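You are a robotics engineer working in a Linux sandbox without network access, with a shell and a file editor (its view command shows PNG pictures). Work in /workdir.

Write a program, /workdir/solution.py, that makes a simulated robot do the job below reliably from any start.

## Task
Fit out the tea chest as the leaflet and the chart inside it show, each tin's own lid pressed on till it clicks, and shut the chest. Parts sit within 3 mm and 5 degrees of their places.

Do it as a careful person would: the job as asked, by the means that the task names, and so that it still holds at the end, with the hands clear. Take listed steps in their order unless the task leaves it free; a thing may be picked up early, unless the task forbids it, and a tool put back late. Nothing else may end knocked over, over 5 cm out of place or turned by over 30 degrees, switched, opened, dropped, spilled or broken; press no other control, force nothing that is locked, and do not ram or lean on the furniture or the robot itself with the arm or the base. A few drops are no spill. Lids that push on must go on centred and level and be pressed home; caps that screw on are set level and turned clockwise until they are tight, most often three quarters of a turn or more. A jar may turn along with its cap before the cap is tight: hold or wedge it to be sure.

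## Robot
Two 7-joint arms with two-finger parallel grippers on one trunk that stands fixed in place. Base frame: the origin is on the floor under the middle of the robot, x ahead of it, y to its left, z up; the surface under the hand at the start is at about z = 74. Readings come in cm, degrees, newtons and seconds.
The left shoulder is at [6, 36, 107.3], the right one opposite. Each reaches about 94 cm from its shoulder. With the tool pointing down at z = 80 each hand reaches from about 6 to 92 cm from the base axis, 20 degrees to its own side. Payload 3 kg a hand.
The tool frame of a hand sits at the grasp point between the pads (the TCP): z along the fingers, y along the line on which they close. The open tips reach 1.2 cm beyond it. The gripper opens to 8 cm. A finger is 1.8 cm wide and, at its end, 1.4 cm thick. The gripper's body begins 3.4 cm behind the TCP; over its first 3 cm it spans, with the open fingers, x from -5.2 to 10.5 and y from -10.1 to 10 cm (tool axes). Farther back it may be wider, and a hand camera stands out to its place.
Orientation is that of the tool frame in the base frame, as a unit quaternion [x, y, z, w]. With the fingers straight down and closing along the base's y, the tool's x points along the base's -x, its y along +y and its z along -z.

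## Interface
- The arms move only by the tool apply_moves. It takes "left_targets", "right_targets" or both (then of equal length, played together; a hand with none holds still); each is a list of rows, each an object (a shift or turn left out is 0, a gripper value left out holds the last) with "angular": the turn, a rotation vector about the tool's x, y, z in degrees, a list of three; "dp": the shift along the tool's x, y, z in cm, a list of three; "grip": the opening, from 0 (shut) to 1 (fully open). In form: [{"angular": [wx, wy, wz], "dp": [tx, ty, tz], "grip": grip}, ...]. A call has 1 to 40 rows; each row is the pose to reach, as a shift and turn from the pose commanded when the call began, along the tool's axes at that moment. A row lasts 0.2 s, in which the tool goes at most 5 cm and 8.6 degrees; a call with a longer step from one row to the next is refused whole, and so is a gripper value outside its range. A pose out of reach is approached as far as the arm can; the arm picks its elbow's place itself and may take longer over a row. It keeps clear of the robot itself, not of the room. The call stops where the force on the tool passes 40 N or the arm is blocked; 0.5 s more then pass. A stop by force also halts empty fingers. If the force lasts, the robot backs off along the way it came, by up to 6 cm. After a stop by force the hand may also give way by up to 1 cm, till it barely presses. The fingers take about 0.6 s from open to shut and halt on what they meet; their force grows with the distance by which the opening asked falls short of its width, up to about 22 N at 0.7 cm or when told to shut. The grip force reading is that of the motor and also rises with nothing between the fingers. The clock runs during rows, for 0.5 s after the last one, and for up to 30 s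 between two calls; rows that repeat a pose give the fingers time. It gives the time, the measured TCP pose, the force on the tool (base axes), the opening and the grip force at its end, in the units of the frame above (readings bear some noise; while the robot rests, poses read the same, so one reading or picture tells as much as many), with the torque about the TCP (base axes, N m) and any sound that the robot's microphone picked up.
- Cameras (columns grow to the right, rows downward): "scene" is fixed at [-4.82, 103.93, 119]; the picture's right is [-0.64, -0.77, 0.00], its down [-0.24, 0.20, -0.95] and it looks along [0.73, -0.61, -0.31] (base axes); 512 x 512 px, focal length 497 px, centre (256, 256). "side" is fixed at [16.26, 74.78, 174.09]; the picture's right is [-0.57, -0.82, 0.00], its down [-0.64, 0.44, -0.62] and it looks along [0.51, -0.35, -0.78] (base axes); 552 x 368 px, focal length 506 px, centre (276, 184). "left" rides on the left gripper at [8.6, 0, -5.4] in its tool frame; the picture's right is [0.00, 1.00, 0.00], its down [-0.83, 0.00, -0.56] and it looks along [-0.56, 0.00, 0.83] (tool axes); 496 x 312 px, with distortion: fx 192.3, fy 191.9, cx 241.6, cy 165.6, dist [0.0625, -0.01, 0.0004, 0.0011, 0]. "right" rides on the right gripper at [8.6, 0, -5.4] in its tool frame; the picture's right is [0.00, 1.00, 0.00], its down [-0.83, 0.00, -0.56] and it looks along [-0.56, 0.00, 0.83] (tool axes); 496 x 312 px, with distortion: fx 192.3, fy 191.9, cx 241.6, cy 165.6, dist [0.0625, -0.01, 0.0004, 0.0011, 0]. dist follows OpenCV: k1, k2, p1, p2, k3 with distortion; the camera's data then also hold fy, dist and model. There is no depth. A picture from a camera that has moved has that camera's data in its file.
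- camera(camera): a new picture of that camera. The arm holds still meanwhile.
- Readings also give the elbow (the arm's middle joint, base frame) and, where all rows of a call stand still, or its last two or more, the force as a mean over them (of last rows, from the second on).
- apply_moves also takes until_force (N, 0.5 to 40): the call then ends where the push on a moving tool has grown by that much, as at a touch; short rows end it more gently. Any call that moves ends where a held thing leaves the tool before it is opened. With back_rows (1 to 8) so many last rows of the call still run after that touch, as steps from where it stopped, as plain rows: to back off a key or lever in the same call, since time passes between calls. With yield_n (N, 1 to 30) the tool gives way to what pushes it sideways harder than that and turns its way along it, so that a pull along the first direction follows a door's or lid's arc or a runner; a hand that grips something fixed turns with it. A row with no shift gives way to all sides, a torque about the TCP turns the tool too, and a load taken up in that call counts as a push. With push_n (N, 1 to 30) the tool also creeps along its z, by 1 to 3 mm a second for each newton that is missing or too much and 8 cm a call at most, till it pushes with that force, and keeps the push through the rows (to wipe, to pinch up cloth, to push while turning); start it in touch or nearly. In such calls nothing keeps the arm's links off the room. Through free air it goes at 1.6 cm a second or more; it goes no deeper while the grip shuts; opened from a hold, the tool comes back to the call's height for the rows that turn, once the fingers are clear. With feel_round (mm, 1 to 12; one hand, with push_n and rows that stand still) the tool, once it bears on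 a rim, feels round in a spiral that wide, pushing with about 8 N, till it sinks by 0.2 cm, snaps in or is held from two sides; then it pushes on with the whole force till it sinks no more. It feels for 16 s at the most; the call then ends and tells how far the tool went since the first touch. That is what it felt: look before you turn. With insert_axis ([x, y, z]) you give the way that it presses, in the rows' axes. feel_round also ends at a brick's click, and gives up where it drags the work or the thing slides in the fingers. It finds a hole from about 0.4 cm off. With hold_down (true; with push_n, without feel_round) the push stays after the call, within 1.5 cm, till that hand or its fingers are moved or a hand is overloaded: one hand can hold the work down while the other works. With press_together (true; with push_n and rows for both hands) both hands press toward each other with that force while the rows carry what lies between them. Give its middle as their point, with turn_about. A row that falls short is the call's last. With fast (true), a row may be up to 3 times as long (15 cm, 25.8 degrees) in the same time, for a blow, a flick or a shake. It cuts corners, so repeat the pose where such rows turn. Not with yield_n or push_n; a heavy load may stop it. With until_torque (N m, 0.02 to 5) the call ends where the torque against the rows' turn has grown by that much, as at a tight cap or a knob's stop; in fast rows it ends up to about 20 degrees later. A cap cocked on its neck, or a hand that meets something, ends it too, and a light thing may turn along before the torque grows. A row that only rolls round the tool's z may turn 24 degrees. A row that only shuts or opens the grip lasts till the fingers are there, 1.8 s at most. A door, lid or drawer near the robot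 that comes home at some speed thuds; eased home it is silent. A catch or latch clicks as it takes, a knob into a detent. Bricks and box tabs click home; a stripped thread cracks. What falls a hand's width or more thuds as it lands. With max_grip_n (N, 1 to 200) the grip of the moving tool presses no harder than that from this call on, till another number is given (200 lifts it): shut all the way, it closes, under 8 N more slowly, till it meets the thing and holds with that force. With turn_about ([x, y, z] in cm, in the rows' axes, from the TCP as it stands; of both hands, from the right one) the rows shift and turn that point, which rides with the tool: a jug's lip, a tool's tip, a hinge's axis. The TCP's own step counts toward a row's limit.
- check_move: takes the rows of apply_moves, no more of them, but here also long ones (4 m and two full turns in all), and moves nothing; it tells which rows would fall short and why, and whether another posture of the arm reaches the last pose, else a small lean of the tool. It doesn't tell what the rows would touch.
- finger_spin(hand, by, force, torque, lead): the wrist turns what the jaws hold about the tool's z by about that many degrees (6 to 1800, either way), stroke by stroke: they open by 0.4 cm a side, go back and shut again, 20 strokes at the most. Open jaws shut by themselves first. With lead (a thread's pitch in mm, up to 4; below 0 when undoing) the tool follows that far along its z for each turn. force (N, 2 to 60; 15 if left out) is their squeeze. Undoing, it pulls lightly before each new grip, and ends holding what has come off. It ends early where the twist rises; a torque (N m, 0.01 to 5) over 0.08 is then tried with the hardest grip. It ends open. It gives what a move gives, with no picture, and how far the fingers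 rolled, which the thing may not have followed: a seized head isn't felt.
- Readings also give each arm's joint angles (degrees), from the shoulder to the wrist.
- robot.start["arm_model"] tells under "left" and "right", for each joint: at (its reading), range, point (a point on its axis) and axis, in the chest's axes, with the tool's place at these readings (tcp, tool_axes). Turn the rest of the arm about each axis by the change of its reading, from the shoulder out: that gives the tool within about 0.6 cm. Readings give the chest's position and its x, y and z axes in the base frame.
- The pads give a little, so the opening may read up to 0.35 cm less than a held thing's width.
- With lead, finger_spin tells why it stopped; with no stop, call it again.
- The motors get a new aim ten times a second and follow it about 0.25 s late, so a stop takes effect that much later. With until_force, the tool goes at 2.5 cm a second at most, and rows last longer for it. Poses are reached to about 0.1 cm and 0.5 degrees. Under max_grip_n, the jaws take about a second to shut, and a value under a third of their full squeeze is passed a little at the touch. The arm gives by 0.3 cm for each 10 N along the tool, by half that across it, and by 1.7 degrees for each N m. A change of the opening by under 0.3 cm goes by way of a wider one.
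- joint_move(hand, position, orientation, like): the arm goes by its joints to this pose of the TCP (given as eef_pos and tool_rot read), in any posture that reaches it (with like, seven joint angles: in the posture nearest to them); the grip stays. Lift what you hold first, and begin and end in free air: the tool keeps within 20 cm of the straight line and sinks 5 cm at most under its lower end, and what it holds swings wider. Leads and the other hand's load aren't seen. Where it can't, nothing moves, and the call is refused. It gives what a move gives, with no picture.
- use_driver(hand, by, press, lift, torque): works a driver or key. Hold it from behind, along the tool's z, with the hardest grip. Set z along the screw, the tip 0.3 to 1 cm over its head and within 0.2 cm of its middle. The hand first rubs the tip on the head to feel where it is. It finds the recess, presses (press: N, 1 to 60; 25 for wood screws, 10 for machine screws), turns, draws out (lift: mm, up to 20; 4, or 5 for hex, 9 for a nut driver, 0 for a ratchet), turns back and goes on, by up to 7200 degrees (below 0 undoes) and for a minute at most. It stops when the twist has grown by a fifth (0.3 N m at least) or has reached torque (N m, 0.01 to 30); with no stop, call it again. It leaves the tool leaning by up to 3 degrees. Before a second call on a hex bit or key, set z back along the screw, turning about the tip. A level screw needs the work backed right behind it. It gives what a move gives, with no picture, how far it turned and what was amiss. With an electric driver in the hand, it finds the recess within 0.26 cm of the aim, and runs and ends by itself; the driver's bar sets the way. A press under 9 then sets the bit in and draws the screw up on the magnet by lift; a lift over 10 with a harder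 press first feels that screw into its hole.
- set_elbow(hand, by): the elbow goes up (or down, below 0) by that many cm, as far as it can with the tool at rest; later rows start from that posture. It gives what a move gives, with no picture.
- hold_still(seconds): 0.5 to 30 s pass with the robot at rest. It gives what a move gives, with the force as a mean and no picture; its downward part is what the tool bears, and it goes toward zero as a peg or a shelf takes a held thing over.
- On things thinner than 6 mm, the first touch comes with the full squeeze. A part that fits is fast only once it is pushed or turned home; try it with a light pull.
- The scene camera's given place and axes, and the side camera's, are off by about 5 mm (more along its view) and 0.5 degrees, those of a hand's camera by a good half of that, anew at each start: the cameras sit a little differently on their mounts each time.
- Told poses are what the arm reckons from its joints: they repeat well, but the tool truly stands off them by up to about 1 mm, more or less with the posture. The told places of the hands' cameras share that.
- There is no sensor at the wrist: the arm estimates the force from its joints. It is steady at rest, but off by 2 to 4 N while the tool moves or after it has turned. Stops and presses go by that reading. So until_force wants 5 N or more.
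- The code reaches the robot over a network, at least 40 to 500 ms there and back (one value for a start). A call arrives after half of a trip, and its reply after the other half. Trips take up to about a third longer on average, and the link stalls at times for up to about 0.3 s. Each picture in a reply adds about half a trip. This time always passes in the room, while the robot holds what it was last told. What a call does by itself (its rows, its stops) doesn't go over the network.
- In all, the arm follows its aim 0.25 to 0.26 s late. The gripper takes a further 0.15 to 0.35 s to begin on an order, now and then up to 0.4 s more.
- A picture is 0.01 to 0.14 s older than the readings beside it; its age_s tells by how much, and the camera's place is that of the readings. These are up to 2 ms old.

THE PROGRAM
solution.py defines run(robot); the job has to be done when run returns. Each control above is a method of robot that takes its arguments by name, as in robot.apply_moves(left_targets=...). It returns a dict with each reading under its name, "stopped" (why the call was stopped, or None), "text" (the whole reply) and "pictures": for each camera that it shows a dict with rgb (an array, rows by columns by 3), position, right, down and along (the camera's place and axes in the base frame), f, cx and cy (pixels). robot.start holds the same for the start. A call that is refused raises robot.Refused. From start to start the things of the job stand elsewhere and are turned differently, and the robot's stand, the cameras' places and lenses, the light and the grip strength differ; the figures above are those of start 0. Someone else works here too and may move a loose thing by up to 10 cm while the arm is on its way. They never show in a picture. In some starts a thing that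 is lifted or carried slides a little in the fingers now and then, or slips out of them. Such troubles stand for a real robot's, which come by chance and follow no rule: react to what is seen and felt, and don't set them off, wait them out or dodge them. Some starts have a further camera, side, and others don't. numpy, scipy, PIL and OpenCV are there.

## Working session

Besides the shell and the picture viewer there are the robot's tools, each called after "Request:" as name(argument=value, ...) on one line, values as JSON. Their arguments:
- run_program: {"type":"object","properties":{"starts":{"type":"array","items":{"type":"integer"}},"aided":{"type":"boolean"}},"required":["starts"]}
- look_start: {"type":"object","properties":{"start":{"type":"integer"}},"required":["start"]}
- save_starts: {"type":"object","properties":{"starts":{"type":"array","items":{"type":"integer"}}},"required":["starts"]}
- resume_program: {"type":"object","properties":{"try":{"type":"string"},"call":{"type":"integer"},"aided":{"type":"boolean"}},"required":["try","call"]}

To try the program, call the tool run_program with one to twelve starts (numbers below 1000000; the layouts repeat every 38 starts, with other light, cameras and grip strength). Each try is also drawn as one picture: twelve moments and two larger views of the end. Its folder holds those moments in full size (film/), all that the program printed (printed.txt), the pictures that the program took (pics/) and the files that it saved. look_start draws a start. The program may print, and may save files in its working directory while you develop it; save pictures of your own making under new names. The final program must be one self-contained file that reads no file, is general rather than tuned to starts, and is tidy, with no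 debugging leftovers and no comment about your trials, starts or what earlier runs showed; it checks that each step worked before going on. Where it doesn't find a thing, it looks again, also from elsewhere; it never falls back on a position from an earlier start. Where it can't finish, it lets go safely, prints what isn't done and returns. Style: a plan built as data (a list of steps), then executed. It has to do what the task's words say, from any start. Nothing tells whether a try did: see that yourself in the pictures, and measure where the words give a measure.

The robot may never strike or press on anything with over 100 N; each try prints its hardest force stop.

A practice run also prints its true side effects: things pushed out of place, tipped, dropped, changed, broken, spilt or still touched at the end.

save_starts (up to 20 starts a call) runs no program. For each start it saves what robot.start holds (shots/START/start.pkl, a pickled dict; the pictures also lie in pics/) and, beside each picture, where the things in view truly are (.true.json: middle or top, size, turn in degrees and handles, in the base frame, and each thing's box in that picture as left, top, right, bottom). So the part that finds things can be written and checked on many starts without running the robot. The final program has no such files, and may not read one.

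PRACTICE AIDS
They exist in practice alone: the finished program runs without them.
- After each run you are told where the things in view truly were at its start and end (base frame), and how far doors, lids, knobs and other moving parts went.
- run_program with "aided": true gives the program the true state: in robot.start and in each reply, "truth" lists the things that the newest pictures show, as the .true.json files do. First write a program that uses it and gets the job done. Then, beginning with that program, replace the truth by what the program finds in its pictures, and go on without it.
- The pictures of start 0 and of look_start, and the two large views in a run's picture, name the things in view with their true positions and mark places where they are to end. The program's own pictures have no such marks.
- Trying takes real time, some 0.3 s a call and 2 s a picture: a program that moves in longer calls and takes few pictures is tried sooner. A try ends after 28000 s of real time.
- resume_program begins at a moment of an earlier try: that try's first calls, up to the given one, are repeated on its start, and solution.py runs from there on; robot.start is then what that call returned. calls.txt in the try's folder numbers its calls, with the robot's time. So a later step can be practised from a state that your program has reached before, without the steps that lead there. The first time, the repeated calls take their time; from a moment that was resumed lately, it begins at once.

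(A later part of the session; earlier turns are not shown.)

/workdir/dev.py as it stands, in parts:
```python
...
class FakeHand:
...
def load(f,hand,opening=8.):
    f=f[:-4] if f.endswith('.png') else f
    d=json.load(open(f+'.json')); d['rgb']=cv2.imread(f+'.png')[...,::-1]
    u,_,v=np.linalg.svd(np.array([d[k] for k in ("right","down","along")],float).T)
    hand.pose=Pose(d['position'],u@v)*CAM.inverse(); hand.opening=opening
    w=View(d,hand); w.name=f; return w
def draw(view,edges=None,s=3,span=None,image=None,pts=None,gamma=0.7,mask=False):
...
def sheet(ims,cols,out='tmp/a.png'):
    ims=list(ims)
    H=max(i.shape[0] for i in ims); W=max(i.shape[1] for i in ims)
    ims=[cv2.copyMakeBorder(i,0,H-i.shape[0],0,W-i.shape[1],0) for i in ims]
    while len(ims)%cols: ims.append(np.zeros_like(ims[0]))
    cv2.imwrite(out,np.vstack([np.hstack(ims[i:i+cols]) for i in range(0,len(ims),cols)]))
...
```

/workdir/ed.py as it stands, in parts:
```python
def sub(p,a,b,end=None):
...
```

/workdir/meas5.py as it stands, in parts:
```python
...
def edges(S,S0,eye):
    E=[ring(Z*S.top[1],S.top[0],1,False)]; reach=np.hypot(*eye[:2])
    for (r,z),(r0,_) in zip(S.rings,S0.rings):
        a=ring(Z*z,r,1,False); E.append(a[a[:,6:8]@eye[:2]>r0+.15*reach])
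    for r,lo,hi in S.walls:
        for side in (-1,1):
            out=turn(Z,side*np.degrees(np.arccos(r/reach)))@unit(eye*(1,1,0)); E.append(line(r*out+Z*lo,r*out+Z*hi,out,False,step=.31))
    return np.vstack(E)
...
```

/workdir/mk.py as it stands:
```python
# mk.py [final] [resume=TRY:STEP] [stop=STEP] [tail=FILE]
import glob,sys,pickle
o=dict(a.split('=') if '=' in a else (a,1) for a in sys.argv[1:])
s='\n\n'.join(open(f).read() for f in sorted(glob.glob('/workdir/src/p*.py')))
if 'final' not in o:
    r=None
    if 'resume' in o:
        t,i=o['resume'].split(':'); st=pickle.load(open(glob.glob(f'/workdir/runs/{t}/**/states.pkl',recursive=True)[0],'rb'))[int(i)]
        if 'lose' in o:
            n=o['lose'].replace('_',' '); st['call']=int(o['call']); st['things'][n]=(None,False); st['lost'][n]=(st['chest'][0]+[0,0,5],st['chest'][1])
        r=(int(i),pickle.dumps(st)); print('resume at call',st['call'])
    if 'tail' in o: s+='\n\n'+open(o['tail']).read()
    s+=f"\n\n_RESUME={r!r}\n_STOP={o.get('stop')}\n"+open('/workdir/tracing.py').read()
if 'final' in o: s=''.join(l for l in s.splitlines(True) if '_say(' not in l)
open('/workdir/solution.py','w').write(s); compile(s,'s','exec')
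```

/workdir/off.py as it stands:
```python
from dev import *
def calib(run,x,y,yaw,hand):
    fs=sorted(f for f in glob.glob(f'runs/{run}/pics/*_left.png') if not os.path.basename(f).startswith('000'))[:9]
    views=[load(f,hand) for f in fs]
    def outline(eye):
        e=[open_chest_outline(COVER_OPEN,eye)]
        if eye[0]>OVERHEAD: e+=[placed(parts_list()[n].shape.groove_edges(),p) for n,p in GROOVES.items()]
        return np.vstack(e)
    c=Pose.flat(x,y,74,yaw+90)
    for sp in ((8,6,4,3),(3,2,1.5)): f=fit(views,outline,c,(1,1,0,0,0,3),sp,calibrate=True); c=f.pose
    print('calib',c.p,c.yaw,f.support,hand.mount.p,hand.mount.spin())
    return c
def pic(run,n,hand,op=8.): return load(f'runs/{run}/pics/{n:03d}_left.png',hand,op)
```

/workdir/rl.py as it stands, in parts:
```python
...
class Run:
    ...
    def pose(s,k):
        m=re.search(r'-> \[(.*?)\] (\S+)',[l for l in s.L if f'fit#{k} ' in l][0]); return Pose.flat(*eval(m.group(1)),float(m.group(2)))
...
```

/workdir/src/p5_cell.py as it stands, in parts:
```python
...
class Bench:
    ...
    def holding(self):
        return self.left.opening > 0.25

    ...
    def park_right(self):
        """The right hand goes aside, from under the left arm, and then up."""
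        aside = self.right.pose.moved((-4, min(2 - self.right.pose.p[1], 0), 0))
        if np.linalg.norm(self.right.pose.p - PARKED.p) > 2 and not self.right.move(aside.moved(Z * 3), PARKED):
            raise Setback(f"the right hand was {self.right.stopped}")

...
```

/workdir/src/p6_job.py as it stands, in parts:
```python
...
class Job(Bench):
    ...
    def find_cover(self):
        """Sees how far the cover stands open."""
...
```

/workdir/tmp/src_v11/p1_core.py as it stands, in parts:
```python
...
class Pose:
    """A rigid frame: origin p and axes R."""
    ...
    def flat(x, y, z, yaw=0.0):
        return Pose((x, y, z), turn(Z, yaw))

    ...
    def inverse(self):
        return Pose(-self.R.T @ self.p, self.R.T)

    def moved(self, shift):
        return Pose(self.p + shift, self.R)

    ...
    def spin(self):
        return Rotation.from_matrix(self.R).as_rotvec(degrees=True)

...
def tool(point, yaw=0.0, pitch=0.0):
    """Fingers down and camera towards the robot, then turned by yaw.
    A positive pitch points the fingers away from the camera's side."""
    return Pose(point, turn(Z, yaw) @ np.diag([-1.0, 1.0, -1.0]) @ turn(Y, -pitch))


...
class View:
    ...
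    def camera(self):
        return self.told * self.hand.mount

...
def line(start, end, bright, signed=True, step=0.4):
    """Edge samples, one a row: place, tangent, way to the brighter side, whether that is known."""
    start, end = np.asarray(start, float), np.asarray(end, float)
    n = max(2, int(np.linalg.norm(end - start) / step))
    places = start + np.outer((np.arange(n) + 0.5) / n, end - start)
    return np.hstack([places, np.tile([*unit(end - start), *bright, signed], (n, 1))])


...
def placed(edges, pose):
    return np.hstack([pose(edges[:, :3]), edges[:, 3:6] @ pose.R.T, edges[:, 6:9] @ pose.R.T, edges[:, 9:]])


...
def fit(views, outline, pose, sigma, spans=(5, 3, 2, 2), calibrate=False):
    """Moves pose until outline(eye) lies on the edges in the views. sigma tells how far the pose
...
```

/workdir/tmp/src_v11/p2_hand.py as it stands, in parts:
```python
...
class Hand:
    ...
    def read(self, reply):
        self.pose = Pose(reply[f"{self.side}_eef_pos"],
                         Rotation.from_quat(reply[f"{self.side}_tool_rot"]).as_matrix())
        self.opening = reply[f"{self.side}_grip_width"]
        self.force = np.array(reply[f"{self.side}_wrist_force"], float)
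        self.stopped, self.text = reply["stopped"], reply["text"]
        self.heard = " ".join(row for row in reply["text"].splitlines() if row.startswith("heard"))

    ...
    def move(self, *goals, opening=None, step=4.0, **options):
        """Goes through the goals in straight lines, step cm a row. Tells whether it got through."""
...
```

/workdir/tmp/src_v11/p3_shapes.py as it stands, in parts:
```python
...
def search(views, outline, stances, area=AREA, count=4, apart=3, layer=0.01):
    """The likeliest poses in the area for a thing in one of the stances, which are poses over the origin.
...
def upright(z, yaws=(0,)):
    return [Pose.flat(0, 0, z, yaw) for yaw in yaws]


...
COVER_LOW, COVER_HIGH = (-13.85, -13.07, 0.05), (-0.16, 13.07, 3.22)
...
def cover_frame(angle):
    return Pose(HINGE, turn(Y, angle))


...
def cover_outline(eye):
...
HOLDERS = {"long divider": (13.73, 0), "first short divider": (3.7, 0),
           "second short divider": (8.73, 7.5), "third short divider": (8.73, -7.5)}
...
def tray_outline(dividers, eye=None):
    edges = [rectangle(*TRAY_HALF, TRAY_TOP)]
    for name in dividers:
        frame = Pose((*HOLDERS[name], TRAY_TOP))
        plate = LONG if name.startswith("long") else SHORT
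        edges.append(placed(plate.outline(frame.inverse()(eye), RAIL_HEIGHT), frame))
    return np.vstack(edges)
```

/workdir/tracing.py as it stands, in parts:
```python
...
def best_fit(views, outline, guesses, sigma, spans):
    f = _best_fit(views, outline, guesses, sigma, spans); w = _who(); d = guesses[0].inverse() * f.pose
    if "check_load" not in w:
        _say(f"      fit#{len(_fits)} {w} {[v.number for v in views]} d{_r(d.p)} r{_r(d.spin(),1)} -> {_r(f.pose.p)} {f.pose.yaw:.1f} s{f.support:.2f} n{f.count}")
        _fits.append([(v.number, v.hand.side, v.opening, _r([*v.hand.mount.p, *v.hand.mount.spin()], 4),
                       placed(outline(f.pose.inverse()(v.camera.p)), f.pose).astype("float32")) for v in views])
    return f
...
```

```bash
cd /workdir && python - <<'E'
from off import *
h=FakeHand(); c=calib('038_start36',69.2,28.7,-88,h)
c=Pose.flat(69.38,28.8,74,c.yaw)
views=[pic('038_start36',n,h) for n in (579,581)]
fits=[fit(views, cover_outline, c * cover_frame(angle), (0.2, 0.2, 0, 0, 2, 0)) for angle in (0,18)]
sheet([draw(v,placed(cover_outline(f.pose.inverse()(v.camera.p)),f.pose),1.5,1.5) for f in fits for v in views],2)
for v in views+[pic('038_start36',n,h) for n in (620,627)]: print(c.inverse()(v.tool.p), v.tool.heading, c.inverse()(v.camera.p))
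E
```

```text
calib [69.19395423 28.82927423 74.        ] 1.7785950968073314 0.827020202020202 [ 0.0413908  -0.26391827 -0.388376  ] [0.05984774 0.31525983 0.00841215]
[-12.3311332    8.15621448  17.0320155 ] -22.09436772782519 [-21.8946876   12.42023892  18.78610755]
[-12.3529343   -7.93834213  17.02505425] 26.207061222852488 [-21.89984476 -12.23654975  18.78636851]
[-3.07959244  0.36282374 19.14065096] 1.8354753985499181 [-12.96525785   0.39936541  23.01267886]
[-12.19503354   8.1474588   17.01234302] -22.01771668634193 [-21.76571341  12.395592    18.76612954]
```

View /workdir/tmp/a.png

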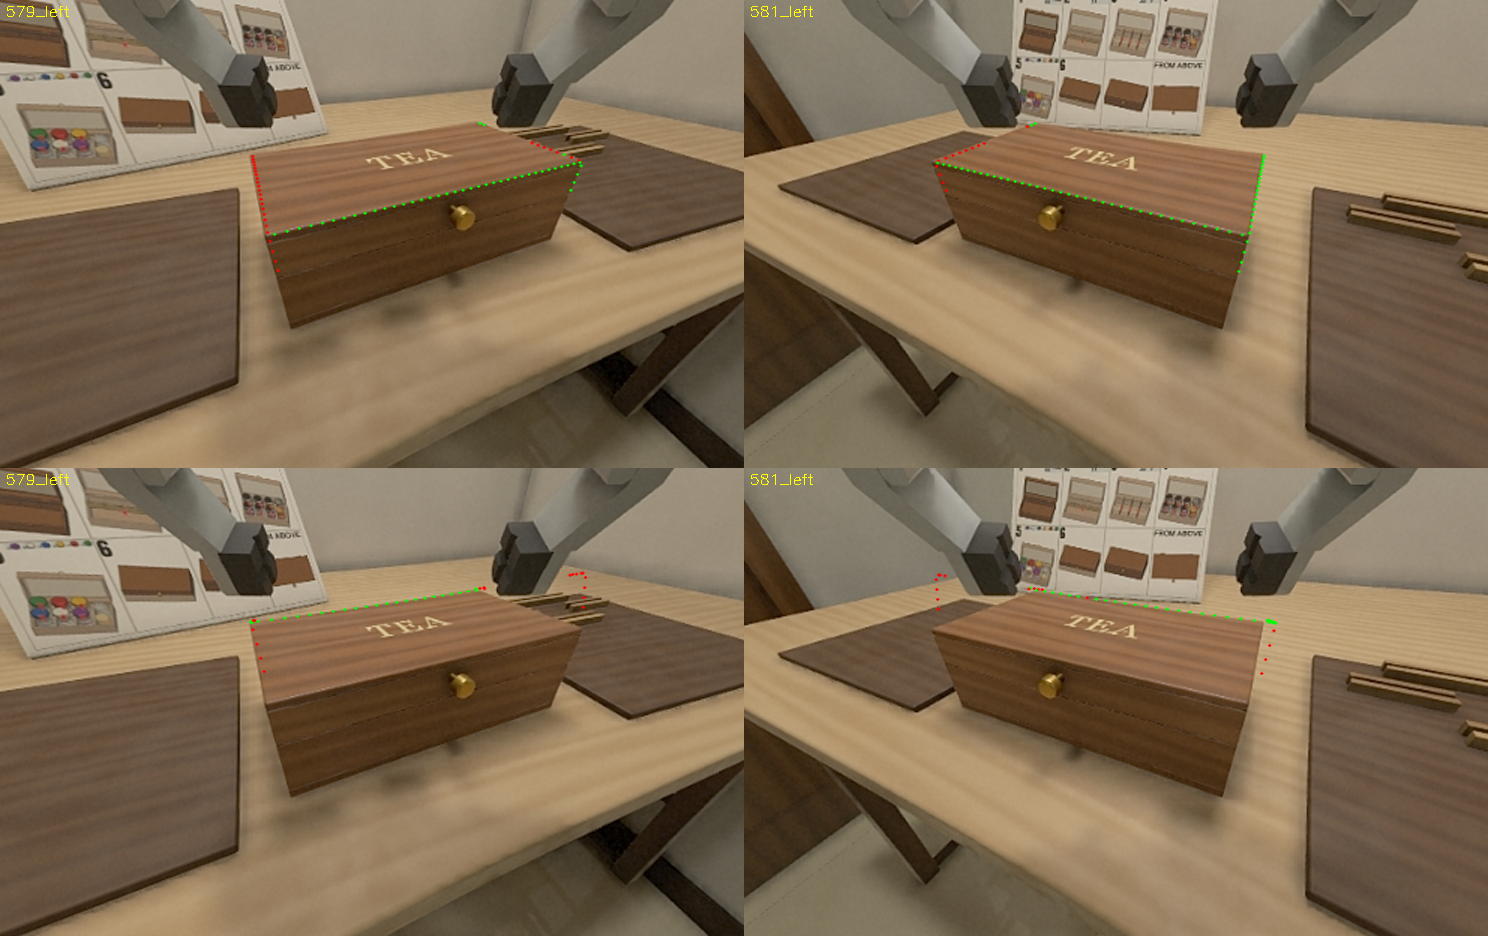

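```bash
cd /workdir && ls runs/038_start36/film; cat runs/038_start36/pics/627_left.json | tr -d '\n ' | cut -c1-600; echo; python - <<'E'
from off import *
import time
h=FakeHand(); c=calib('038_start39',73.5,27.2,-93,h)
views=[pic('038_start39',n,h) for n in (65,67,69,72,74,76,79,81)]
area=np.array([60,-7])+np.array([[-14],[14]])
guesses = search(views, lambda eye: tray_outline(()), upright(74, range(-45, 45, 3)), area)
names=[n for n in HOLDERS if 'short' in n]
for g in guesses:
    f=fit(views, lambda eye: tray_outline(names, eye), g, (1, 1, 0, 0, 0, 3), (6, 4, 3, 2)); print(g.p,g.yaw,f.pose.p,f.pose.yaw,f.seen,f.count,f.support)
    f=fit(views, lambda eye: tray_outline((), eye), g, (1, 1, 0, 0, 0, 3), (6, 4, 3, 2)); print('   ',f.pose.p,f.pose.yaw,f.seen,f.count,f.support)
E
```

```text
00_0s.png
01_35s.png
02_73s.png
03_99s.png
04_142s.png
05_217s.png
06_305s.png
07_424s.png
08_585s.png
09_687s.png
10_806s.png
11_921s.png
{"position":[47.66,40.3,92.77],"right":[0.3741,0.9274,0.0042],"down":[0.5133,-0.2109,0.8319],"along":[0.7724,-0.3091,-0.5549],"f":192.3,"cx":241.6,"cy":165.6,"fy":191.9,"dist":[0.0625,-0.01,0.0004,0.0011,0],"model":"radial","age_s":0.089}

calib [73.52687077 27.17674928 74.        ] -2.920265458321256 0.830229536595929 [ 0.36720818 -0.24634686  0.00597369] [-0.29998143  0.2148311  -0.12664569]
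[60.33333333 -7.33333333 74.        ] -9.0 [60.14024518 -7.19354729 74.        ] -9.901097818731898 1132 364 0.3215547703180212
    [60.13237892 -7.22785032 74.        ] -9.711413920656328 411 192 0.46715328467153283
[57.33333333 -7.         74.        ] -6.000000000000001 [57.25024526 -6.98936283 74.        ] -6.4342200958210265 999 339 0.33933933933933935
    [57.2482531  -7.08127401 74.        ] -7.037933913895521 367 186 0.5068119891008175
[65.66666667 -8.         74.        ] -6.000000000000001 [65.78512914 -8.14338659 74.        ] -7.42839057379147 1308 396 0.30275229357798167
    [65.76781122 -8.14933206 74.        ] -7.494073838416282 533 157 0.2945590994371482
[55.33333333 -6.66666667 74.        ] -6.000000000000001 [55.16993825 -6.67122334 74.        ] -5.822120520092648 927 232 0.25026968716289105
    [54.68410805 -6.69745036 74.        ] -7.459719086446067 341 163 0.4780058651026393
```

```bash
cd /workdir && python - <<'E'
from off import *
h=FakeHand(); c=calib('038_start39',73.5,27.2,-93,h)
views=[pic('038_start39',n,h) for n in (65,67,69,72,74,76,79,81)]
v50=pic('038_start39',50,h)
best=best_fit([v50],lambda eye: tray_outline(()),[Pose.flat(x,y,74,-7) for x in range(56,66,2) for y in (-6,-8)],(1,1,0,0,0,3),(10,6,3,2))
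print(best.pose.p,best.pose.yaw,best.support,best.count)
names=[n for n in HOLDERS if 'short' in n]
f=fit(views, lambda eye: tray_outline(names, eye), best.pose, (1, 1, 0, 0, 0, 3), (6, 4, 3, 2)); print(f.pose.p,f.pose.yaw,f.seen,f.count,f.support)
sheet([draw(v,placed(tray_outline(names,f.pose.inverse()(v.camera.p)),f.pose),1.5,1.5) for v in (v50,views[2],views[3],views[4])],2)
E
```

```text
calib [73.52687077 27.17674928 74.        ] -2.920265458321256 0.830229536595929 [ 0.36720818 -0.24634686  0.00597369] [-0.29998143  0.2148311  -0.12664569]
[59.64921619 -7.42741463 74.        ] -7.303791548884646 0.8633093525179856 120
[59.45132606 -7.37046393 74.        ] -7.358369558824976 1077 858 0.7966573816155988
```

View /workdir/tmp/a.png

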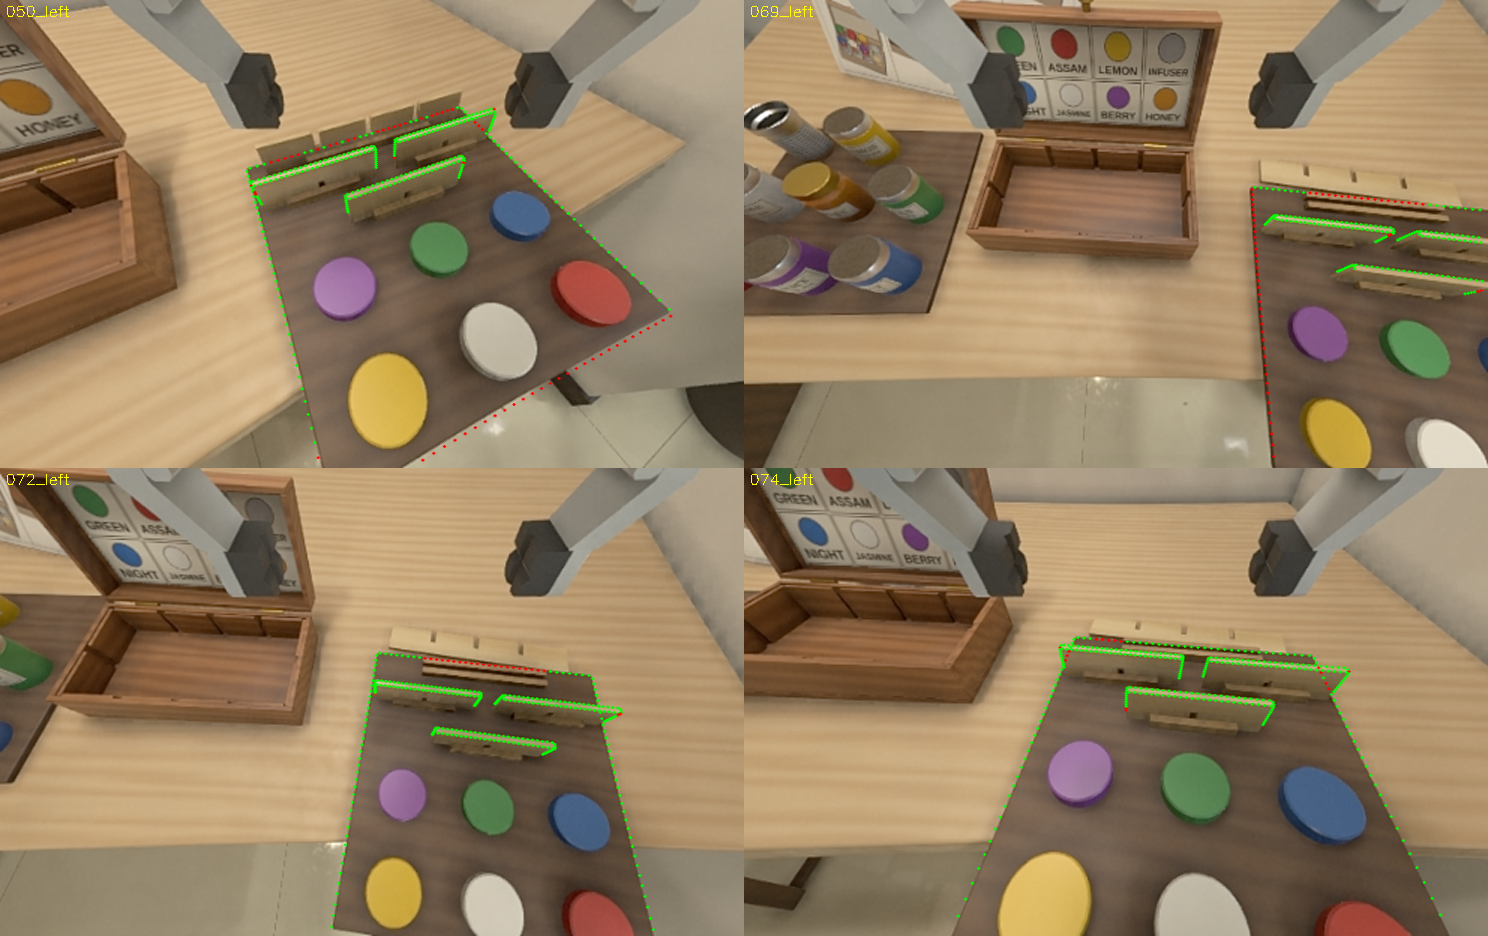

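View /workdir/runs/038_start36/film/11_921s.png

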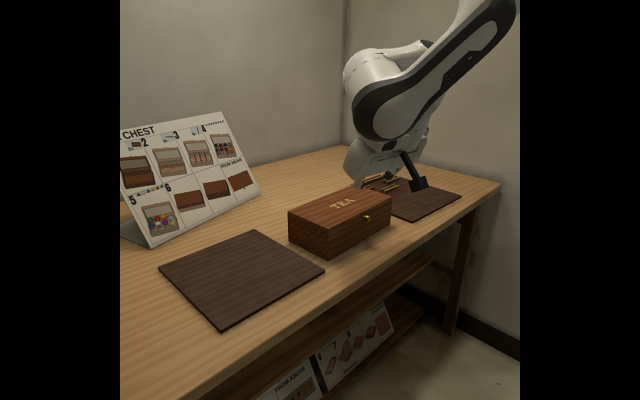

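```bash
cd /workdir && cat ed.py && python - <<'E'
from ed import sub
sub('p3','''    if eye[2] < -4:
''','''    if eye[2] > COVER_HIGH[2]:
        edges.append(line(COVER_HIGH, np.multiply(COVER_HIGH, (1, -1, 1)), X + Z, step=0.7))
    if eye[2] < -4:
''')
sub('p6','''        best = max(fits, key=lambda found: found.support)
        self.angle''','''        best = max(fits, key=lambda found: found.count * found.support)
        self.angle''')
sub('p5','''        best = max((fit(views, lambda eye: tray_outline(names, eye)''','''        guesses = [guess * Pose(X * shift) for guess in guesses + [self.tray] if guess for shift in (0, -0.7, 0.7)]
        best = max((fit(views, lambda eye: tray_outline(names, eye)''')
E
python - <<'E'
from off import *
import time
for run,x,y,yaw,x2,y2 in (('038_start36',69.2,28.7,-88,69.38,28.8),('038_start33',69.4,28.8,-98,69.6,28.9),('038_start34',71.2,27.9,-88,71.4,27.9),('038_start38',74,27.5,-77,74.2,27.3)):
    h=FakeHand(); c=calib(run,x,y,yaw,h)
    c=Pose.flat(x2,y2,74,c.yaw)
    fs=sorted(glob.glob(f'runs/{run}/pics/*_left.png'))[-2:]
    views=[pic(run,n,h) for n in (579,581)] if '36' in run else [load(f,h) for f in fs]
    fits=[fit(views, cover_outline, c * cover_frame(angle), (0.2, 0.2, 0, 0, 2, 0)) for angle in range(0, 110, 3)]
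    print([(round((c.inverse()*f.pose).spin()[1],1),round(f.count*f.support)) for f in sorted(fits,key=lambda f:-f.count*f.support)[:4]])
E
cat > solution.py <<'E'
import numpy as np
from scipy.spatial.transform import Rotation
def show(r):
    print(r["text"][:900]); print({k:r[k] for k in r if 'joint' in k and 'left' in k}, r['left_eef_pos'], r['left_elbow'])
def run(robot):
    show(robot.start)
    r=robot.apply_moves(left_targets=[{"dp":[0,0,-1*k]} for k in range(1,4)]); show(r)
    try:
        r=robot.joint_move(hand="left",position=[55,36,103],orientation=[0,1,0,0],like=[0,15,0,105,0,62,0]); show(r)
    except robot.Refused as e: print('refused',e)
    r=robot.apply_moves(left_targets=[{"dp":[0,-3*k,0]} for k in range(1,8)]); show(r)
E
```

```text
def sub(p,a,b,end=None):
    p=p if '/' in p or p.endswith('.py') else __import__('glob').glob(f'/workdir/src/{p}_*.py')[0]
    s=open(p).read()
    if end is None:
        assert s.count(a)==1,(p,a,s.count(a)); s=s.replace(a,b)
    else:
        i=s.index(a); j=s.index(end,i) if end else len(s); s=s[:i]+b+s[j:]
    open(p,'w').write(s)
calib [69.19395423 28.82927423 74.        ] 1.7785950968073314 0.827020202020202 [ 0.0413908  -0.26391827 -0.388376  ] [0.05984774 0.31525983 0.00841215]
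[(np.float64(-0.6), 135), (np.float64(6.2), 110), (np.float64(2.5), 105), (np.float64(18.6), 77)]
calib [69.43236129 28.86436076 74.        ] -7.963694131270905 0.7909581086686023 [ 0.02132501 -0.0852954  -0.1944595 ] [-0.01762893  0.05723372 -0.12911013]
[(np.float64(-0.6), 166), (np.float64(2.6), 134), (np.float64(6.4), 114), (np.float64(15.2), 73)]
calib [71.27840894 27.84177032 74.        ] 2.4495758058119983 0.81696053736356 [ 0.08061536  0.17802978 -0.08405682] [-0.18933125 -0.05154951  0.02312865]
[(np.float64(-0.4), 147), (np.float64(2.8), 129), (np.float64(6.7), 106), (np.float64(19.3), 68)]
calib [74.09118796 27.35962991 74.        ] 13.097883443891751 0.8555460017196904 [ 0.10890791  0.13338132 -0.0148799 ] [ 0.06041074  0.00276296 -0.29544178]
[(np.float64(-0.5), 180), (np.float64(2.8), 144), (np.float64(6.8), 110), (np.float64(11.4), 66)]
```

Request:
resume_program(try="038_start36", call=575)

```text
start 36: the program ran to its end; ended at 923 s after 3 calls; force stops 0; side effects: none; picture: runs/039_start36/film.png
truly, at the start (base frame, cm): tea chest middle [69.2, 28.7, 76.7], turned -88.0 degrees; long divider middle [87.2, -5.2, 76.9], turned -92.0 degrees; short divider middle [82.5, 2.5, 76.9], turned -92.0 degrees; short divider middle [82.0, -12.5, 76.9], turned -92.0 degrees; short divider middle [77.2, -4.8, 76.9], turned -92.0 degrees; green tea tin middle [73.0, 49.4, 78.0], turned -104.0 degrees; red tea tin middle [64.0, 66.6, 78.0], turned -90.0 degrees; yellow tea tin middle [82.0, 58.0, 78.0], turned -76.0 degrees; blue tea tin middle [64.0, 49.4, 78.0], turned -104.0 degrees; white tea tin middle [73.0, 66.6, 78.0], turned -90.0 degrees; purple tea tin middle [64.0, 58.0, 78.0], turned -76.0 degrees; tea infuser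 middle [82.0, 66.6, 78.2], turned 180.0 degrees; small honey jar middle [73.0, 58.0, 78.1], turned -90.0 degrees; green tin lid middle [70.5, -4.6, 75.6], turned 178.0 degrees; red tin lid middle [61.6, -13.5, 75.6], turned 178.0 degrees; yellow tin lid middle [62.3, 4.9, 75.6], turned 178.0 degrees
truly, at the end (base frame, cm): tea chest middle [69.3, 28.8, 76.7], turned -88.0 degrees; long divider middle [69.4, 28.8, 77.0], turned -88.0 degrees; short divider middle [69.2, 35.0, 77.0], turned 2.0 degrees; short divider middle [69.4, 28.8, 77.0], turned 2.0 degrees; short divider middle [69.6, 22.6, 77.0], turned 2.0 degrees; green tea tin middle [72.1, 38.3, 78.1], turned -88.0 degrees; red tea tin middle [72.4, 32.1, 78.1], turned -89.0 degrees; yellow tea tin middle [72.6, 25.8, 78.1], turned -88.0 degrees; blue tea tin middle [66.0, 38.0, 78.1], turned -88.0 degrees; white tea tin middle [66.2, 31.8, 78.1], turned -89.0 degrees; purple tea tin middle [66.3, 25.5, 78.1], turned -88.0 degrees; tea infuser middle [72.7, 19.5, 78.3], turned 152.0 degrees; small honey jar middle [66.6, 19.3, 78.2], turned -90.0 degrees; green tin lid middle [72.1, 38.3, 80.9], turned -133.0 degrees; red tin lid middle [72.4, 32.1, 80.9], turned 150.0 degrees; yellow tin lid middle [72.6, 25.8, 80.9], turned 158.0 degrees
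pproached as far as the arm can: row 2 (row 2: joint 6, 7 at its end (1 is at the shoulder); short by 1.0 cm and 0.0 degrees)
right_eef_pos: [35.07, -19.02, 104.95]
right_tool_rot: [-0.003, 1.0, -0.002, 0.002]
right_wrist_force: [2.9, -1.8, -3.1]
right_torque: [0.23, 0.59, -0.4]
right_grip_width: 3.29
right_grip_force: 0.0
right_joint angles: [53.8, -40.2, -22.3, 156.5, -16.4, 62.5, 43.8]
right_elbow: [-0.1, -49.61, 136.39]
left joints allow a turn about the tool's z of: [360.0, 0.0]
chest position: [0.01, 0.01, 107.31]
chest axes: [[1.0, 0.0, 0.0], [0.0, 1.0, 
{'left_joint angles': [55.1, 28.4, -65.7, 124.6, -117.2, -32.8, 119.8], "left joints allow a turn about the tool's z of": [360.0, 0.0]} [56.48, 31.47, 92.39] [22.51, 25.49, 133.51]
time_s: 920.5
left_eef_pos: [54.97, 35.99, 102.98]
left_tool_rot: [0.001, 1.0, 0.001, 0.001]
left_wrist_force: [0.6, 0.6, -0.4]
left_torque: [0.07, 0.0, 0.02]
left_grip_width: 8.0
left_grip_force: 0.0
left_joint angles: [1.7, -7.1, -1.6, 133.3, -0.4, 53.7, 0.2]
left_elbow: [10.31, 36.11, 139.7]
right_eef_pos: [35.08, -19.01, 104.95]
right_tool_rot: [-0.003, 1.0, -0.002, 0.002]
right_wrist_force: [2.3, -0.5, -2.5]
right_torque: [0.1, 0.55, -0.3]
right_grip_width: 3.29
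right_grip_force: 0.0
right_joint angles: [53.7, -40.2, -22.3, 156.5, -16.4, 62.5, 43.8]
right_elbow: [-0.1, -49.61, 136.39]
chest position: [0.01, 0.01, 107.31]
chest axes: [[1.0, 0.0, 0.0], [0.0, 1.0, 0.0], [0.0, 0.0, 1.0]]
{'left_joint angles': [1.7, -7.1, -1.6, 133.3, -0.4, 53.7, 0.2]} [54.97, 35.99, 102.98] [10.31, 36.11, 139.7]
time_s: 922.5
left_eef_pos: [54.99, 15.02, 102.9]
left_tool_rot: [0.0, 1.0, 0.003, 0.0]
left_wrist_force: [0.6, 1.7, -0.5]
left_torque: [-0.04, -0.14, 0.1]
left_grip_width: 8.0
left_grip_force: 0.0
left_joint angles: [12.3, 0.2, 11.0, 124.8, -0.5, 55.2, 23.6]
left_elbow: [13.72, 32.7, 138.91]
right_eef_pos: [35.07, -19.0, 104.96]
right_tool_rot: [-0.003, 1.0, -0.003, 0.002]
right_wrist_force: [2.6, -0.1, -2.6]
right_torque: [0.16, 0.49, -0.37]
right_grip_width: 3.29
right_grip_force: 0.0
right_joint angles: [53.7, -40.2, -22.3, 156.5, -16.4, 62.5, 43.8]
right_elbow: [-0.1, -49.61, 136.39]
left joints allow a turn about the tool's z of: [230.0, -90.0]
chest position: [0.01, 0.03, 107.31]
chest axes: [[1.0, 0.0, 0.0], [0.0, 1.0, -0.0002], [0.0, 0.0002, 1.0]]
{'left_joint angles': [12.3, 0.2, 11.0, 124.8, -0.5, 55.2, 23.6], "left joints allow a turn about the tool's z of": [230.0, -90.0]} [54.99, 15.02, 102.9] [13.72, 32.7, 138.91]
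```

```bash
cd /workdir && python - <<'E'
from ed import sub
sub('p2','''        self.force = np.array(reply[f"{self.side}_wrist_force"], float)
''','''        self.force, self.joints = np.array(reply[f"{self.side}_wrist_force"], float), reply[f"{self.side}_joint angles"]
''')
sub('p2','''                self.stopped = "short of its goal"
''','''                self.stopped = FELL_SHORT
''')
sub('p2','''class Hand:
''','''FELL_SHORT = "short of its goal"
EASY_POSTURE = [0, 15, 0, 105, 0, 62, 0]


class Hand:
''')
sub('p2','''    def grip(self, opening, **options):
''','''    def unwind(self, goal):
        """Goes up and to a goal in free air; by the joints, if the wrist has wound itself up."""
        if self.move(self.pose.moved(Z * np.clip(goal.p[2] - self.pose.p[2], 0, 12)), goal) and abs(self.joints[4]) < 60:
            return
        try:
            self.read(self.robot.joint_move(hand=self.side, position=goal.p.tolist(), like=EASY_POSTURE,
                                            orientation=Rotation.from_matrix(goal.R).as_quat().tolist()))
        except self.robot.Refused as refusal:
            self.stopped = f"refused ({refusal})"

    def grip(self, opening, **options):
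''')
sub('p2','''        if self.move(self.pose.moved(Z * np.clip(goal.p[2] - self.pose.p[2], 0, 12)), goal) and abs(self.joints[4]) < 60:
''','''        raised = self.pose.moved(Z * max(goal.p[2] - self.pose.p[2], 0))
        if self.move(raised, goal) and abs(self.joints[4]) < 60:
''')
sub('p5','''PARKED = tool((35, -19, 105))
''','''PARKED, RESTING = tool((35, -19, 105)), tool((55, 36, 103))
''')
sub('p6','''        if self.load and not self.holding():
            thing, self.load = self.load, None
''','''        cramped = self.left.stopped == FELL_SHORT
        if self.load and not self.holding():
            thing, self.load = self.load, None
''')
sub('p6','''        self.park_right()
        if self.load and (empty_handed''','''        self.park_right()
        if cramped:
            self.left.unwind(RESTING)
        if self.load and (empty_handed''')
sub('p6','''    def shut_chest(self):
        """Takes''','''    def lower_cover(self):
        """Takes''')
sub('p6','''        self.angle = 0
        self.find_cover()
        if self.angle > 1.5:
''','''        self.angle = 0

    def shut_chest(self):
        if self.angle > AJAR:
            self.lower_cover()
        self.find_cover()
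        if self.angle > AJAR:
''')
sub('p6','''REACH_KEPT = 2.0 ''','''AJAR = 1.5          # a cover that stands open by more is not shut
REACH_KEPT = 2.0 ''')
E
python mk.py final && awk 'length>120' solution.py; grep -n "joint angles" solution.py; grep -n "guesses = \[guess \*" solution.py; cp -r src tmp/src_v12; python - <<'E'
import pickle,glob
f=glob.glob('/workdir/shots/*/start.pkl')[0]; d=pickle.load(open(f,'rb')); print([k for k in d if 'joint' in k])
E
```

```text
350:        self.force, self.joints = np.array(reply[f"{self.side}_wrist_force"], float), reply[f"{self.side}_joint angles"]
1222:        guesses = [guess * Pose(X * shift) for guess in guesses + [self.tray] if guess for shift in (0, -0.7, 0.7)]
['left_joint angles', 'right_joint angles']
```

Request:
run_program(starts=[40,41,42,43,44,45])

```text
start 40: the program ran to its end; ended at 910 s after 490 calls; force stops 0; side effects: none; picture: runs/040_start40/film.png
truly, at the start (base frame, cm): tea chest middle [74.6, 27.8, 76.7], turned -76.0 degrees; long divider middle [87.5, -4.5, 76.9], turned -90.0 degrees; short divider middle [82.5, 3.0, 76.9], turned -90.0 degrees; short divider middle [82.5, -12.0, 76.9], turned -90.0 degrees; short divider middle [77.5, -4.5, 76.9], turned -90.0 degrees; green tea tin middle [72.7, 49.4, 78.0], turned -107.0 degrees; red tea tin middle [64.5, 66.9, 78.0], turned -93.0 degrees; yellow tea tin middle [82.1, 57.6, 78.0], turned -79.0 degrees; blue tea tin middle [63.7, 49.8, 78.0], turned -107.0 degrees; white tea tin middle [73.5, 66.5, 78.0], turned -93.0 degrees; purple tea tin middle [64.1, 58.3, 78.0], turned -79.0 degrees; tea infuser middle [82.5, 66.1, 78.2], turned 177.0 degrees; small honey jar middle [73.1, 58.0, 78.1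], turned -93.0 degrees; green tin lid middle [70.8, -4.5, 75.6], turned 180.0 degrees; red tin lid middle [62.2, -13.7, 75.6], turned 180.0 degrees; yellow tin lid middle [62.2, 4.7, 75.6], turned 180.0 degrees
truly, at the end (base frame, cm): tea chest middle [74.7, 28.0, 76.7], turned -76.0 degrees; long divider middle [74.7, 28.0, 77.0], turned -76.0 degrees; short divider middle [73.3, 34.0, 77.0], turned 14.0 degrees; short divider middle [74.7, 28.0, 77.0], turned 14.0 degrees; short divider middle [76.2, 22.0, 77.0], turned 14.0 degrees; green tea tin middle [75.6, 37.8, 78.1], turned -75.0 degrees; red tea tin middle [77.0, 31.8, 78.1], turned -77.0 degrees; yellow tea tin middle [78.5, 25.7, 78.1], turned -76.0 degrees; blue tea tin middle [69.5, 36.3, 78.1], turned -76.0 degrees; white tea tin middle [71.1, 30.3, 78.1], turned -76.0 degrees; purple tea tin middle [72.5, 24.3, 78.1], turned -76.0 degrees; tea infuser middle [79.9, 19.7, 78.3], turned 151.0 degrees; small honey jar middle [74.1, 18.2, 78.2], turned -77.0 degrees; green tin lid middle [75.6, 37.8, 80.9], turned -116.0 degrees; red tin lid middle [77.0, 31.8, 80.9], turned 164.0 degrees; yellow tin lid middle [78.5, 25.7, 80.9], turned 163.0 degrees
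Trying to fill cell 1 of the back row: the green tin is not where it was.
Trying to press the blue lid on: the blue lid has left the hand.
The tea chest is fitted out and shut.

start 41: the program ran to its end; ended at 845 s after 475 calls; force stops 0; side effects: none; picture: runs/040_start41/film.png
truly, at the start (base frame, cm): tea chest middle [69.2, 28.6, 76.7], turned -90.0 degrees; long divider middle [87.0, -2.6, 76.9], turned -83.0 degrees; short divider middle [81.1, 4.3, 76.9], turned -83.0 degrees; short divider middle [82.9, -10.6, 76.9], turned -83.0 degrees; short divider middle [77.0, -3.8, 76.9], turned -83.0 degrees; green tea tin middle [73.0, 49.4, 78.0], turned -104.0 degrees; red tea tin middle [64.0, 66.6, 78.0], turned -90.0 degrees; yellow tea tin middle [82.0, 58.0, 78.0], turned -76.0 degrees; blue tea tin middle [64.0, 49.4, 78.0], turned -104.0 degrees; white tea tin middle [73.0, 66.6, 78.0], turned -90.0 degrees; purple tea tin middle [64.0, 58.0, 78.0], turned -76.0 degrees; tea infuser middle [82.0, 66.6, 78.2], turned 180.0 degrees; small honey jar middle [73.0, 58.0, 78.1], turned -90.0 degrees; green tin lid middle [70.4, -4.6, 75.6], turned -173.0 degrees; red tin lid middle [63.0, -14.7, 75.6], turned -173.0 degrees; yellow tin lid middle [60.7, 3.5, 75.6], turned -173.0 degrees
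truly, at the end (base frame, cm): tea chest middle [69.5, 28.7, 76.7], turned -91.0 degrees; long divider middle [69.5, 28.6, 77.0], turned -91.0 degrees; short divider middle [69.6, 34.8, 77.0], turned -1.0 degrees; short divider middle [69.4, 28.6, 77.0], turned -1.0 degrees; short divider middle [69.4, 22.4, 77.0], turned -1.0 degrees; green tea tin middle [72.8, 37.9, 78.1], turned -90.0 degrees; red tea tin middle [72.7, 31.8, 78.1], turned -91.0 degrees; yellow tea tin middle [72.6, 25.4, 78.1], turned -91.0 degrees; blue tea tin middle [66.6, 38.0, 78.1], turned -91.0 degrees; white tea tin middle [66.5, 31.7, 78.1], turned -91.0 degrees; purple tea tin middle [66.3, 25.5, 78.1], turned -90.0 degrees; tea infuser middle [72.4, 19.3, 78.3], turned 149.0 degrees; small honey jar middle [66.4, 19.3, 78.2], turned -93.0 degrees; green tin lid middle [72.8, 37.9, 80.9], turned -128.0 degrees; red tin lid middle [72.7, 31.8, 80.9], turned 153.0 degrees; yellow tin lid middle [72.6, 25.4, 80.9], turned 156.0 degrees
Trying to shut the chest: the cover is not down.
The tea chest is fitted out and shut.

start 42: the program ran to its end; ended at 879 s after 438 calls; force stops 0; side effects: none; picture: runs/040_start42/film.png
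truly, at the start (base frame, cm): tea chest middle [69.7, 28.3, 76.7], turned -105.0 degrees; long divider middle [87.4, -2.6, 76.9], turned -88.0 degrees; short divider middle [82.2, 4.7, 76.9], turned -88.0 degrees; short divider middle [82.7, -10.3, 76.9], turned -88.0 degrees; short divider middle [77.4, -2.9, 76.9], turned -88.0 degrees; green tea tin middle [73.1, 49.5, 78.0], turned -103.0 degrees; red tea tin middle [64.0, 66.6, 78.0], turned -89.0 degrees; yellow tea tin middle [82.1, 58.2, 78.0], turned -75.0 degrees; blue tea tin middle [64.1, 49.4, 78.0], turned -103.0 degrees; white tea tin middle [73.0, 66.7, 78.0], turned -89.0 degrees; purple tea tin middle [64.1, 58.0, 78.0], turned -75.0 degrees; tea infuser middle [82.0, 66.8, 78.2], turned -179.0 degrees; small honey jar middle [73.1, 58.1, 78.1], turned -89.0 degrees; green tin lid middle [70.7, -3.2, 75.6], turned -178.0 degrees; red tin lid middle [62.4, -12.6, 75.6], turned -178.0 degrees; yellow tin lid middle [61.9, 5.8, 75.6], turned -178.0 degrees
truly, at the end (base frame, cm): tea chest middle [69.7, 28.3, 76.7], turned -106.0 degrees; long divider middle [69.7, 28.3, 77.0], turned -105.0 degrees; short divider middle [69.7, 28.3, 77.0], turned -16.0 degrees; green tea tin middle [75.2, 36.4, 78.1], turned -105.0 degrees; red tea tin middle [73.6, 30.5, 78.1], turned -106.0 degrees; yellow tea tin middle [71.9, 24.4, 78.1], turned -106.0 degrees; blue tea tin middle [69.1, 38.2, 78.1], turned -106.0 degrees; white tea tin middle [67.6, 32.1, 78.1], turned -105.0 degrees; purple tea tin middle [65.9, 26.1, 78.1], turned -106.0 degrees; tea infuser middle [70.2, 18.5, 78.3], turned 135.0 degrees; small honey jar middle [64.2, 20.1, 78.2], turned -108.0 degrees; green tin lid middle [75.2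, 36.4, 80.9], turned -144.0 degrees; red tin lid middle [73.6, 30.5, 80.9], turned 136.0 degrees; yellow tin lid middle [71.9, 24.4, 80.9], turned 136.0 degrees; blue tin lid middle [69.1, 38.2, 80.9], turned 131.0 degrees; white tin lid middle [67.6, 32.1, 80.9], turned -139.0 degrees
The tea chest is fitted out and shut.

start 43: the program ran to its end; ended at 1054 s after 583 calls; force stops 0; side effects: none; picture: runs/040_start43/film.png
truly, at the start (base frame, cm): tea chest middle [72.1, 27.2, 76.7], turned -105.0 degrees; long divider middle [87.7, -6.4, 76.9], turned -91.0 degrees; short divider middle [82.9, 1.3, 76.9], turned -91.0 degrees; short divider middle [82.5, -13.7, 76.9], turned -91.0 degrees; short divider middle [77.7, -6.1, 76.9], turned -91.0 degrees; green tea tin middle [73.0, 49.4, 78.0], turned -104.0 degrees; red tea tin middle [64.0, 66.6, 78.0], turned -90.0 degrees; yellow tea tin middle [82.0, 58.0, 78.0], turned -76.0 degrees; blue tea tin middle [64.0, 49.4, 78.0], turned -104.0 degrees; white tea tin middle [73.0, 66.6, 78.0], turned -90.0 degrees; purple tea tin middle [64.0, 58.0, 78.0], turned -76.0 degrees; tea infuser middle [82.0, 66.6, 78.2], turned 180.0 degrees; small honey jar middle [73.0, 58.0, 78.1], turned -90.0 degrees; green tin lid middle [71.0, -5.9, 75.6], turned 179.0 degrees; red tin lid middle [62.1, -14.9, 75.6], turned 179.0 degrees; yellow tin lid middle [62.6, 3.5, 75.6], turned 179.0 degrees
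truly, at the end (base frame, cm): tea chest middle [72.5, 27.2, 76.7], turned -107.0 degrees; long divider middle [72.5, 27.2, 77.0], turned -107.0 degrees; short divider middle [74.3, 33.2, 77.0], turned -17.0 degrees; short divider middle [72.5, 27.2, 77.0], turned -17.0 degrees; short divider middle [70.7, 21.3, 77.0], turned -17.0 degrees; green tea tin middle [78.2, 35.3, 78.1], turned -106.0 degrees; red tea tin middle [76.3, 29.3, 78.1], turned -106.0 degrees; yellow tea tin middle [74.6, 23.3, 78.1], turned -107.0 degrees; blue tea tin middle [72.2, 37.0, 78.1], turned -106.0 degrees; white tea tin middle [70.4, 31.2, 78.1], turned -107.0 degrees; purple tea tin middle [68.7, 25.0, 78.1], turned -106.0 degrees; tea infuser middle [72.7, 16.9, 78.3], turned 137.0 degrees; small honey jar middle [67.0, 19.1, 78.2], turned -108.0 degrees; green tin lid middle [78.2, 35.3, 80.9], turned -147.0 degrees; red tin lid middle [76.3, 29.3, 80.9], turned 132.0 degrees; yellow tin lid middle [74.6, 23.3, 80.9], turned 123.0 degrees
Trying to fill cell 4 of the back row: the infuser is not where it was.
Trying to press the yellow lid on: the yellow lid did not click.
Trying to press the yellow lid on: the yellow lid is not to be made out in the fingers.
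Trying to press the yellow lid on: the yellow lid did not click.
The tea chest is fitted out and shut.

start 44: the program ran to its end; ended at 746 s after 437 calls; force stops 0; side effects: none; picture: runs/040_start44/film.png
truly, at the start (base frame, cm): tea chest middle [69.8, 28.7, 76.7], turned -79.0 degrees; long divider middle [87.5, -4.5, 76.9], turned -90.0 degrees; short divider middle [82.5, 3.0, 76.9], turned -90.0 degrees; short divider middle [82.5, -12.0, 76.9], turned -90.0 degrees; short divider middle [77.5, -4.5, 76.9], turned -90.0 degrees; green tea tin middle [73.0, 49.4, 78.0], turned -104.0 degrees; red tea tin middle [64.0, 66.6, 78.0], turned -90.0 degrees; yellow tea tin middle [82.0, 58.0, 78.0], turned -76.0 degrees; blue tea tin middle [64.0, 49.4, 78.0], turned -104.0 degrees; white tea tin middle [73.0, 66.6, 78.0], turned -90.0 degrees; purple tea tin middle [64.0, 58.0, 78.0], turned -76.0 degrees; tea infuser middle [82.0, 66.6, 78.2], turned 180.0 degrees; small honey jar middle [73.0, 58.0, 78.1], turned -90.0 degrees; green tin lid middle [70.8, -4.5, 75.6], turned 180.0 degrees; red tin lid middle [62.2, -13.7, 75.6], turned 180.0 degrees; yellow tin lid middle [62.2, 4.7, 75.6], turned 180.0 degrees
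truly, at the end (base frame, cm): tea chest middle [69.7, 28.7, 76.7], turned -78.0 degrees; long divider middle [69.7, 28.7, 77.0], turned -78.0 degrees; short divider middle [68.5, 34.8, 77.0], turned 12.0 degrees; short divider middle [69.7, 28.6, 77.0], turned 12.0 degrees; short divider middle [71.0, 22.6, 77.0], turned 12.0 degrees; green tea tin middle [71.0, 38.5, 78.1], turned -79.0 degrees; red tea tin middle [72.1, 32.3, 78.1], turned -78.0 degrees; yellow tea tin middle [73.4, 26.3, 78.1], turned -79.0 degrees; blue tea tin middle [64.8, 37.2, 78.1], turned -78.0 degrees; white tea tin middle [66.1, 31.1, 78.1], turned -79.0 degrees; purple tea tin middle [67.4, 25.1, 78.1], turned -78.0 degrees; tea infuser middle [74.7, 20.2, 78.3], turned 162.0 degrees; small honey jar middle [68.7, 18.9, 78.2], turned -78.0 degrees; green tin lid middle [71.0, 38.5, 80.9], turned -118.0 degrees; red tin lid middle [72.1, 32.3, 80.9], turned 161.0 degrees; yellow tin lid middle [73.4, 26.3, 80.9], turned 162.0 degrees
The tea chest is fitted out and shut.

start 45: the program ran to its end; ended at 850 s after 488 calls; force stops 0; side effects: none; picture: runs/040_start45/film.png
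truly, at the start (base frame, cm): tea chest middle [68.3, 26.0, 76.7], turned -80.0 degrees; long divider middle [87.5, -5.1, 76.9], turned -88.0 degrees; short divider middle [82.3, 2.2, 76.9], turned -88.0 degrees; short divider middle [82.8, -12.8, 76.9], turned -88.0 degrees; short divider middle [77.5, -5.4, 76.9], turned -88.0 degrees; green tea tin middle [73.2, 50.0, 78.0], turned -103.0 degrees; red tea tin middle [64.1, 67.1, 78.0], turned -89.0 degrees; yellow tea tin middle [82.2, 58.7, 78.0], turned -75.0 degrees; blue tea tin middle [64.2, 49.9, 78.0], turned -103.0 degrees; white tea tin middle [73.1, 67.2, 78.0], turned -89.0 degrees; purple tea tin middle [64.2, 58.5, 78.0], turned -75.0 degrees; tea infuser middle [82.1, 67.3, 78.2], turned -179.0 degrees; small honey jar middle [73.2, 58.6, 78.1], turned -89.0 degrees; green tin lid middle [70.8, -5.7, 75.6], turned -178.0 degrees; red tin lid middle [62.6, -15.2, 75.6], turned -178.0 degrees; yellow tin lid middle [61.9, 3.2, 75.6], turned -178.0 degrees
truly, at the end (base frame, cm): tea chest middle [70.5, 26.4, 76.7], turned -90.0 degrees; long divider middle [70.5, 26.4, 77.0], turned -90.0 degrees; short divider middle [70.5, 32.6, 77.0], turned 0.0 degrees; short divider middle [70.5, 26.4, 77.0], turned 0.0 degrees; short divider middle [70.5, 20.1, 77.0], turned 0.0 degrees; green tea tin middle [73.5, 35.5, 78.1], turned -90.0 degrees; red tea tin middle [73.6, 29.4, 78.1], turned -95.0 degrees; yellow tea tin middle [73.7, 23.0, 78.1], turned -82.0 degrees; blue tea tin middle [67.5, 35.4, 78.1], turned -90.0 degrees; white tea tin middle [67.6, 29.4, 78.1], turned -92.0 degrees; purple tea tin middle [67.6, 23.0, 78.1], turned -95.0 degrees; tea infuser middle [73.5, 17.6, 78.3], turned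 144.0 degrees; small honey jar middle [67.5, 16.9, 78.2], turned -93.0 degrees; green tin lid middle [73.5, 35.5, 80.9], turned -126.0 degrees; red tin lid middle [73.6, 29.4, 80.9], turned 148.0 degrees; yellow tin lid middle [73.7, 23.0, 80.9], turned 157.0 degrees
Trying to fill cell 4 of the front row: the honey jar has left the hand.
Trying to press the yellow lid on: the yellow tin missed its cell.
Trying to press the yellow lid on: the yellow tin missed its cell.
Trying to press the yellow lid on: the chest is not to be seen.
Trying to press the yellow lid on: the yellow tin missed its cell.
Trying to press the yellow lid on: the chest is not to be seen.
Trying to press the yellow lid on: the chest is not to be seen.
Not done: press the yellow lid on; press the blue lid on; press the white lid on; press the purple lid on; shut the chest
```

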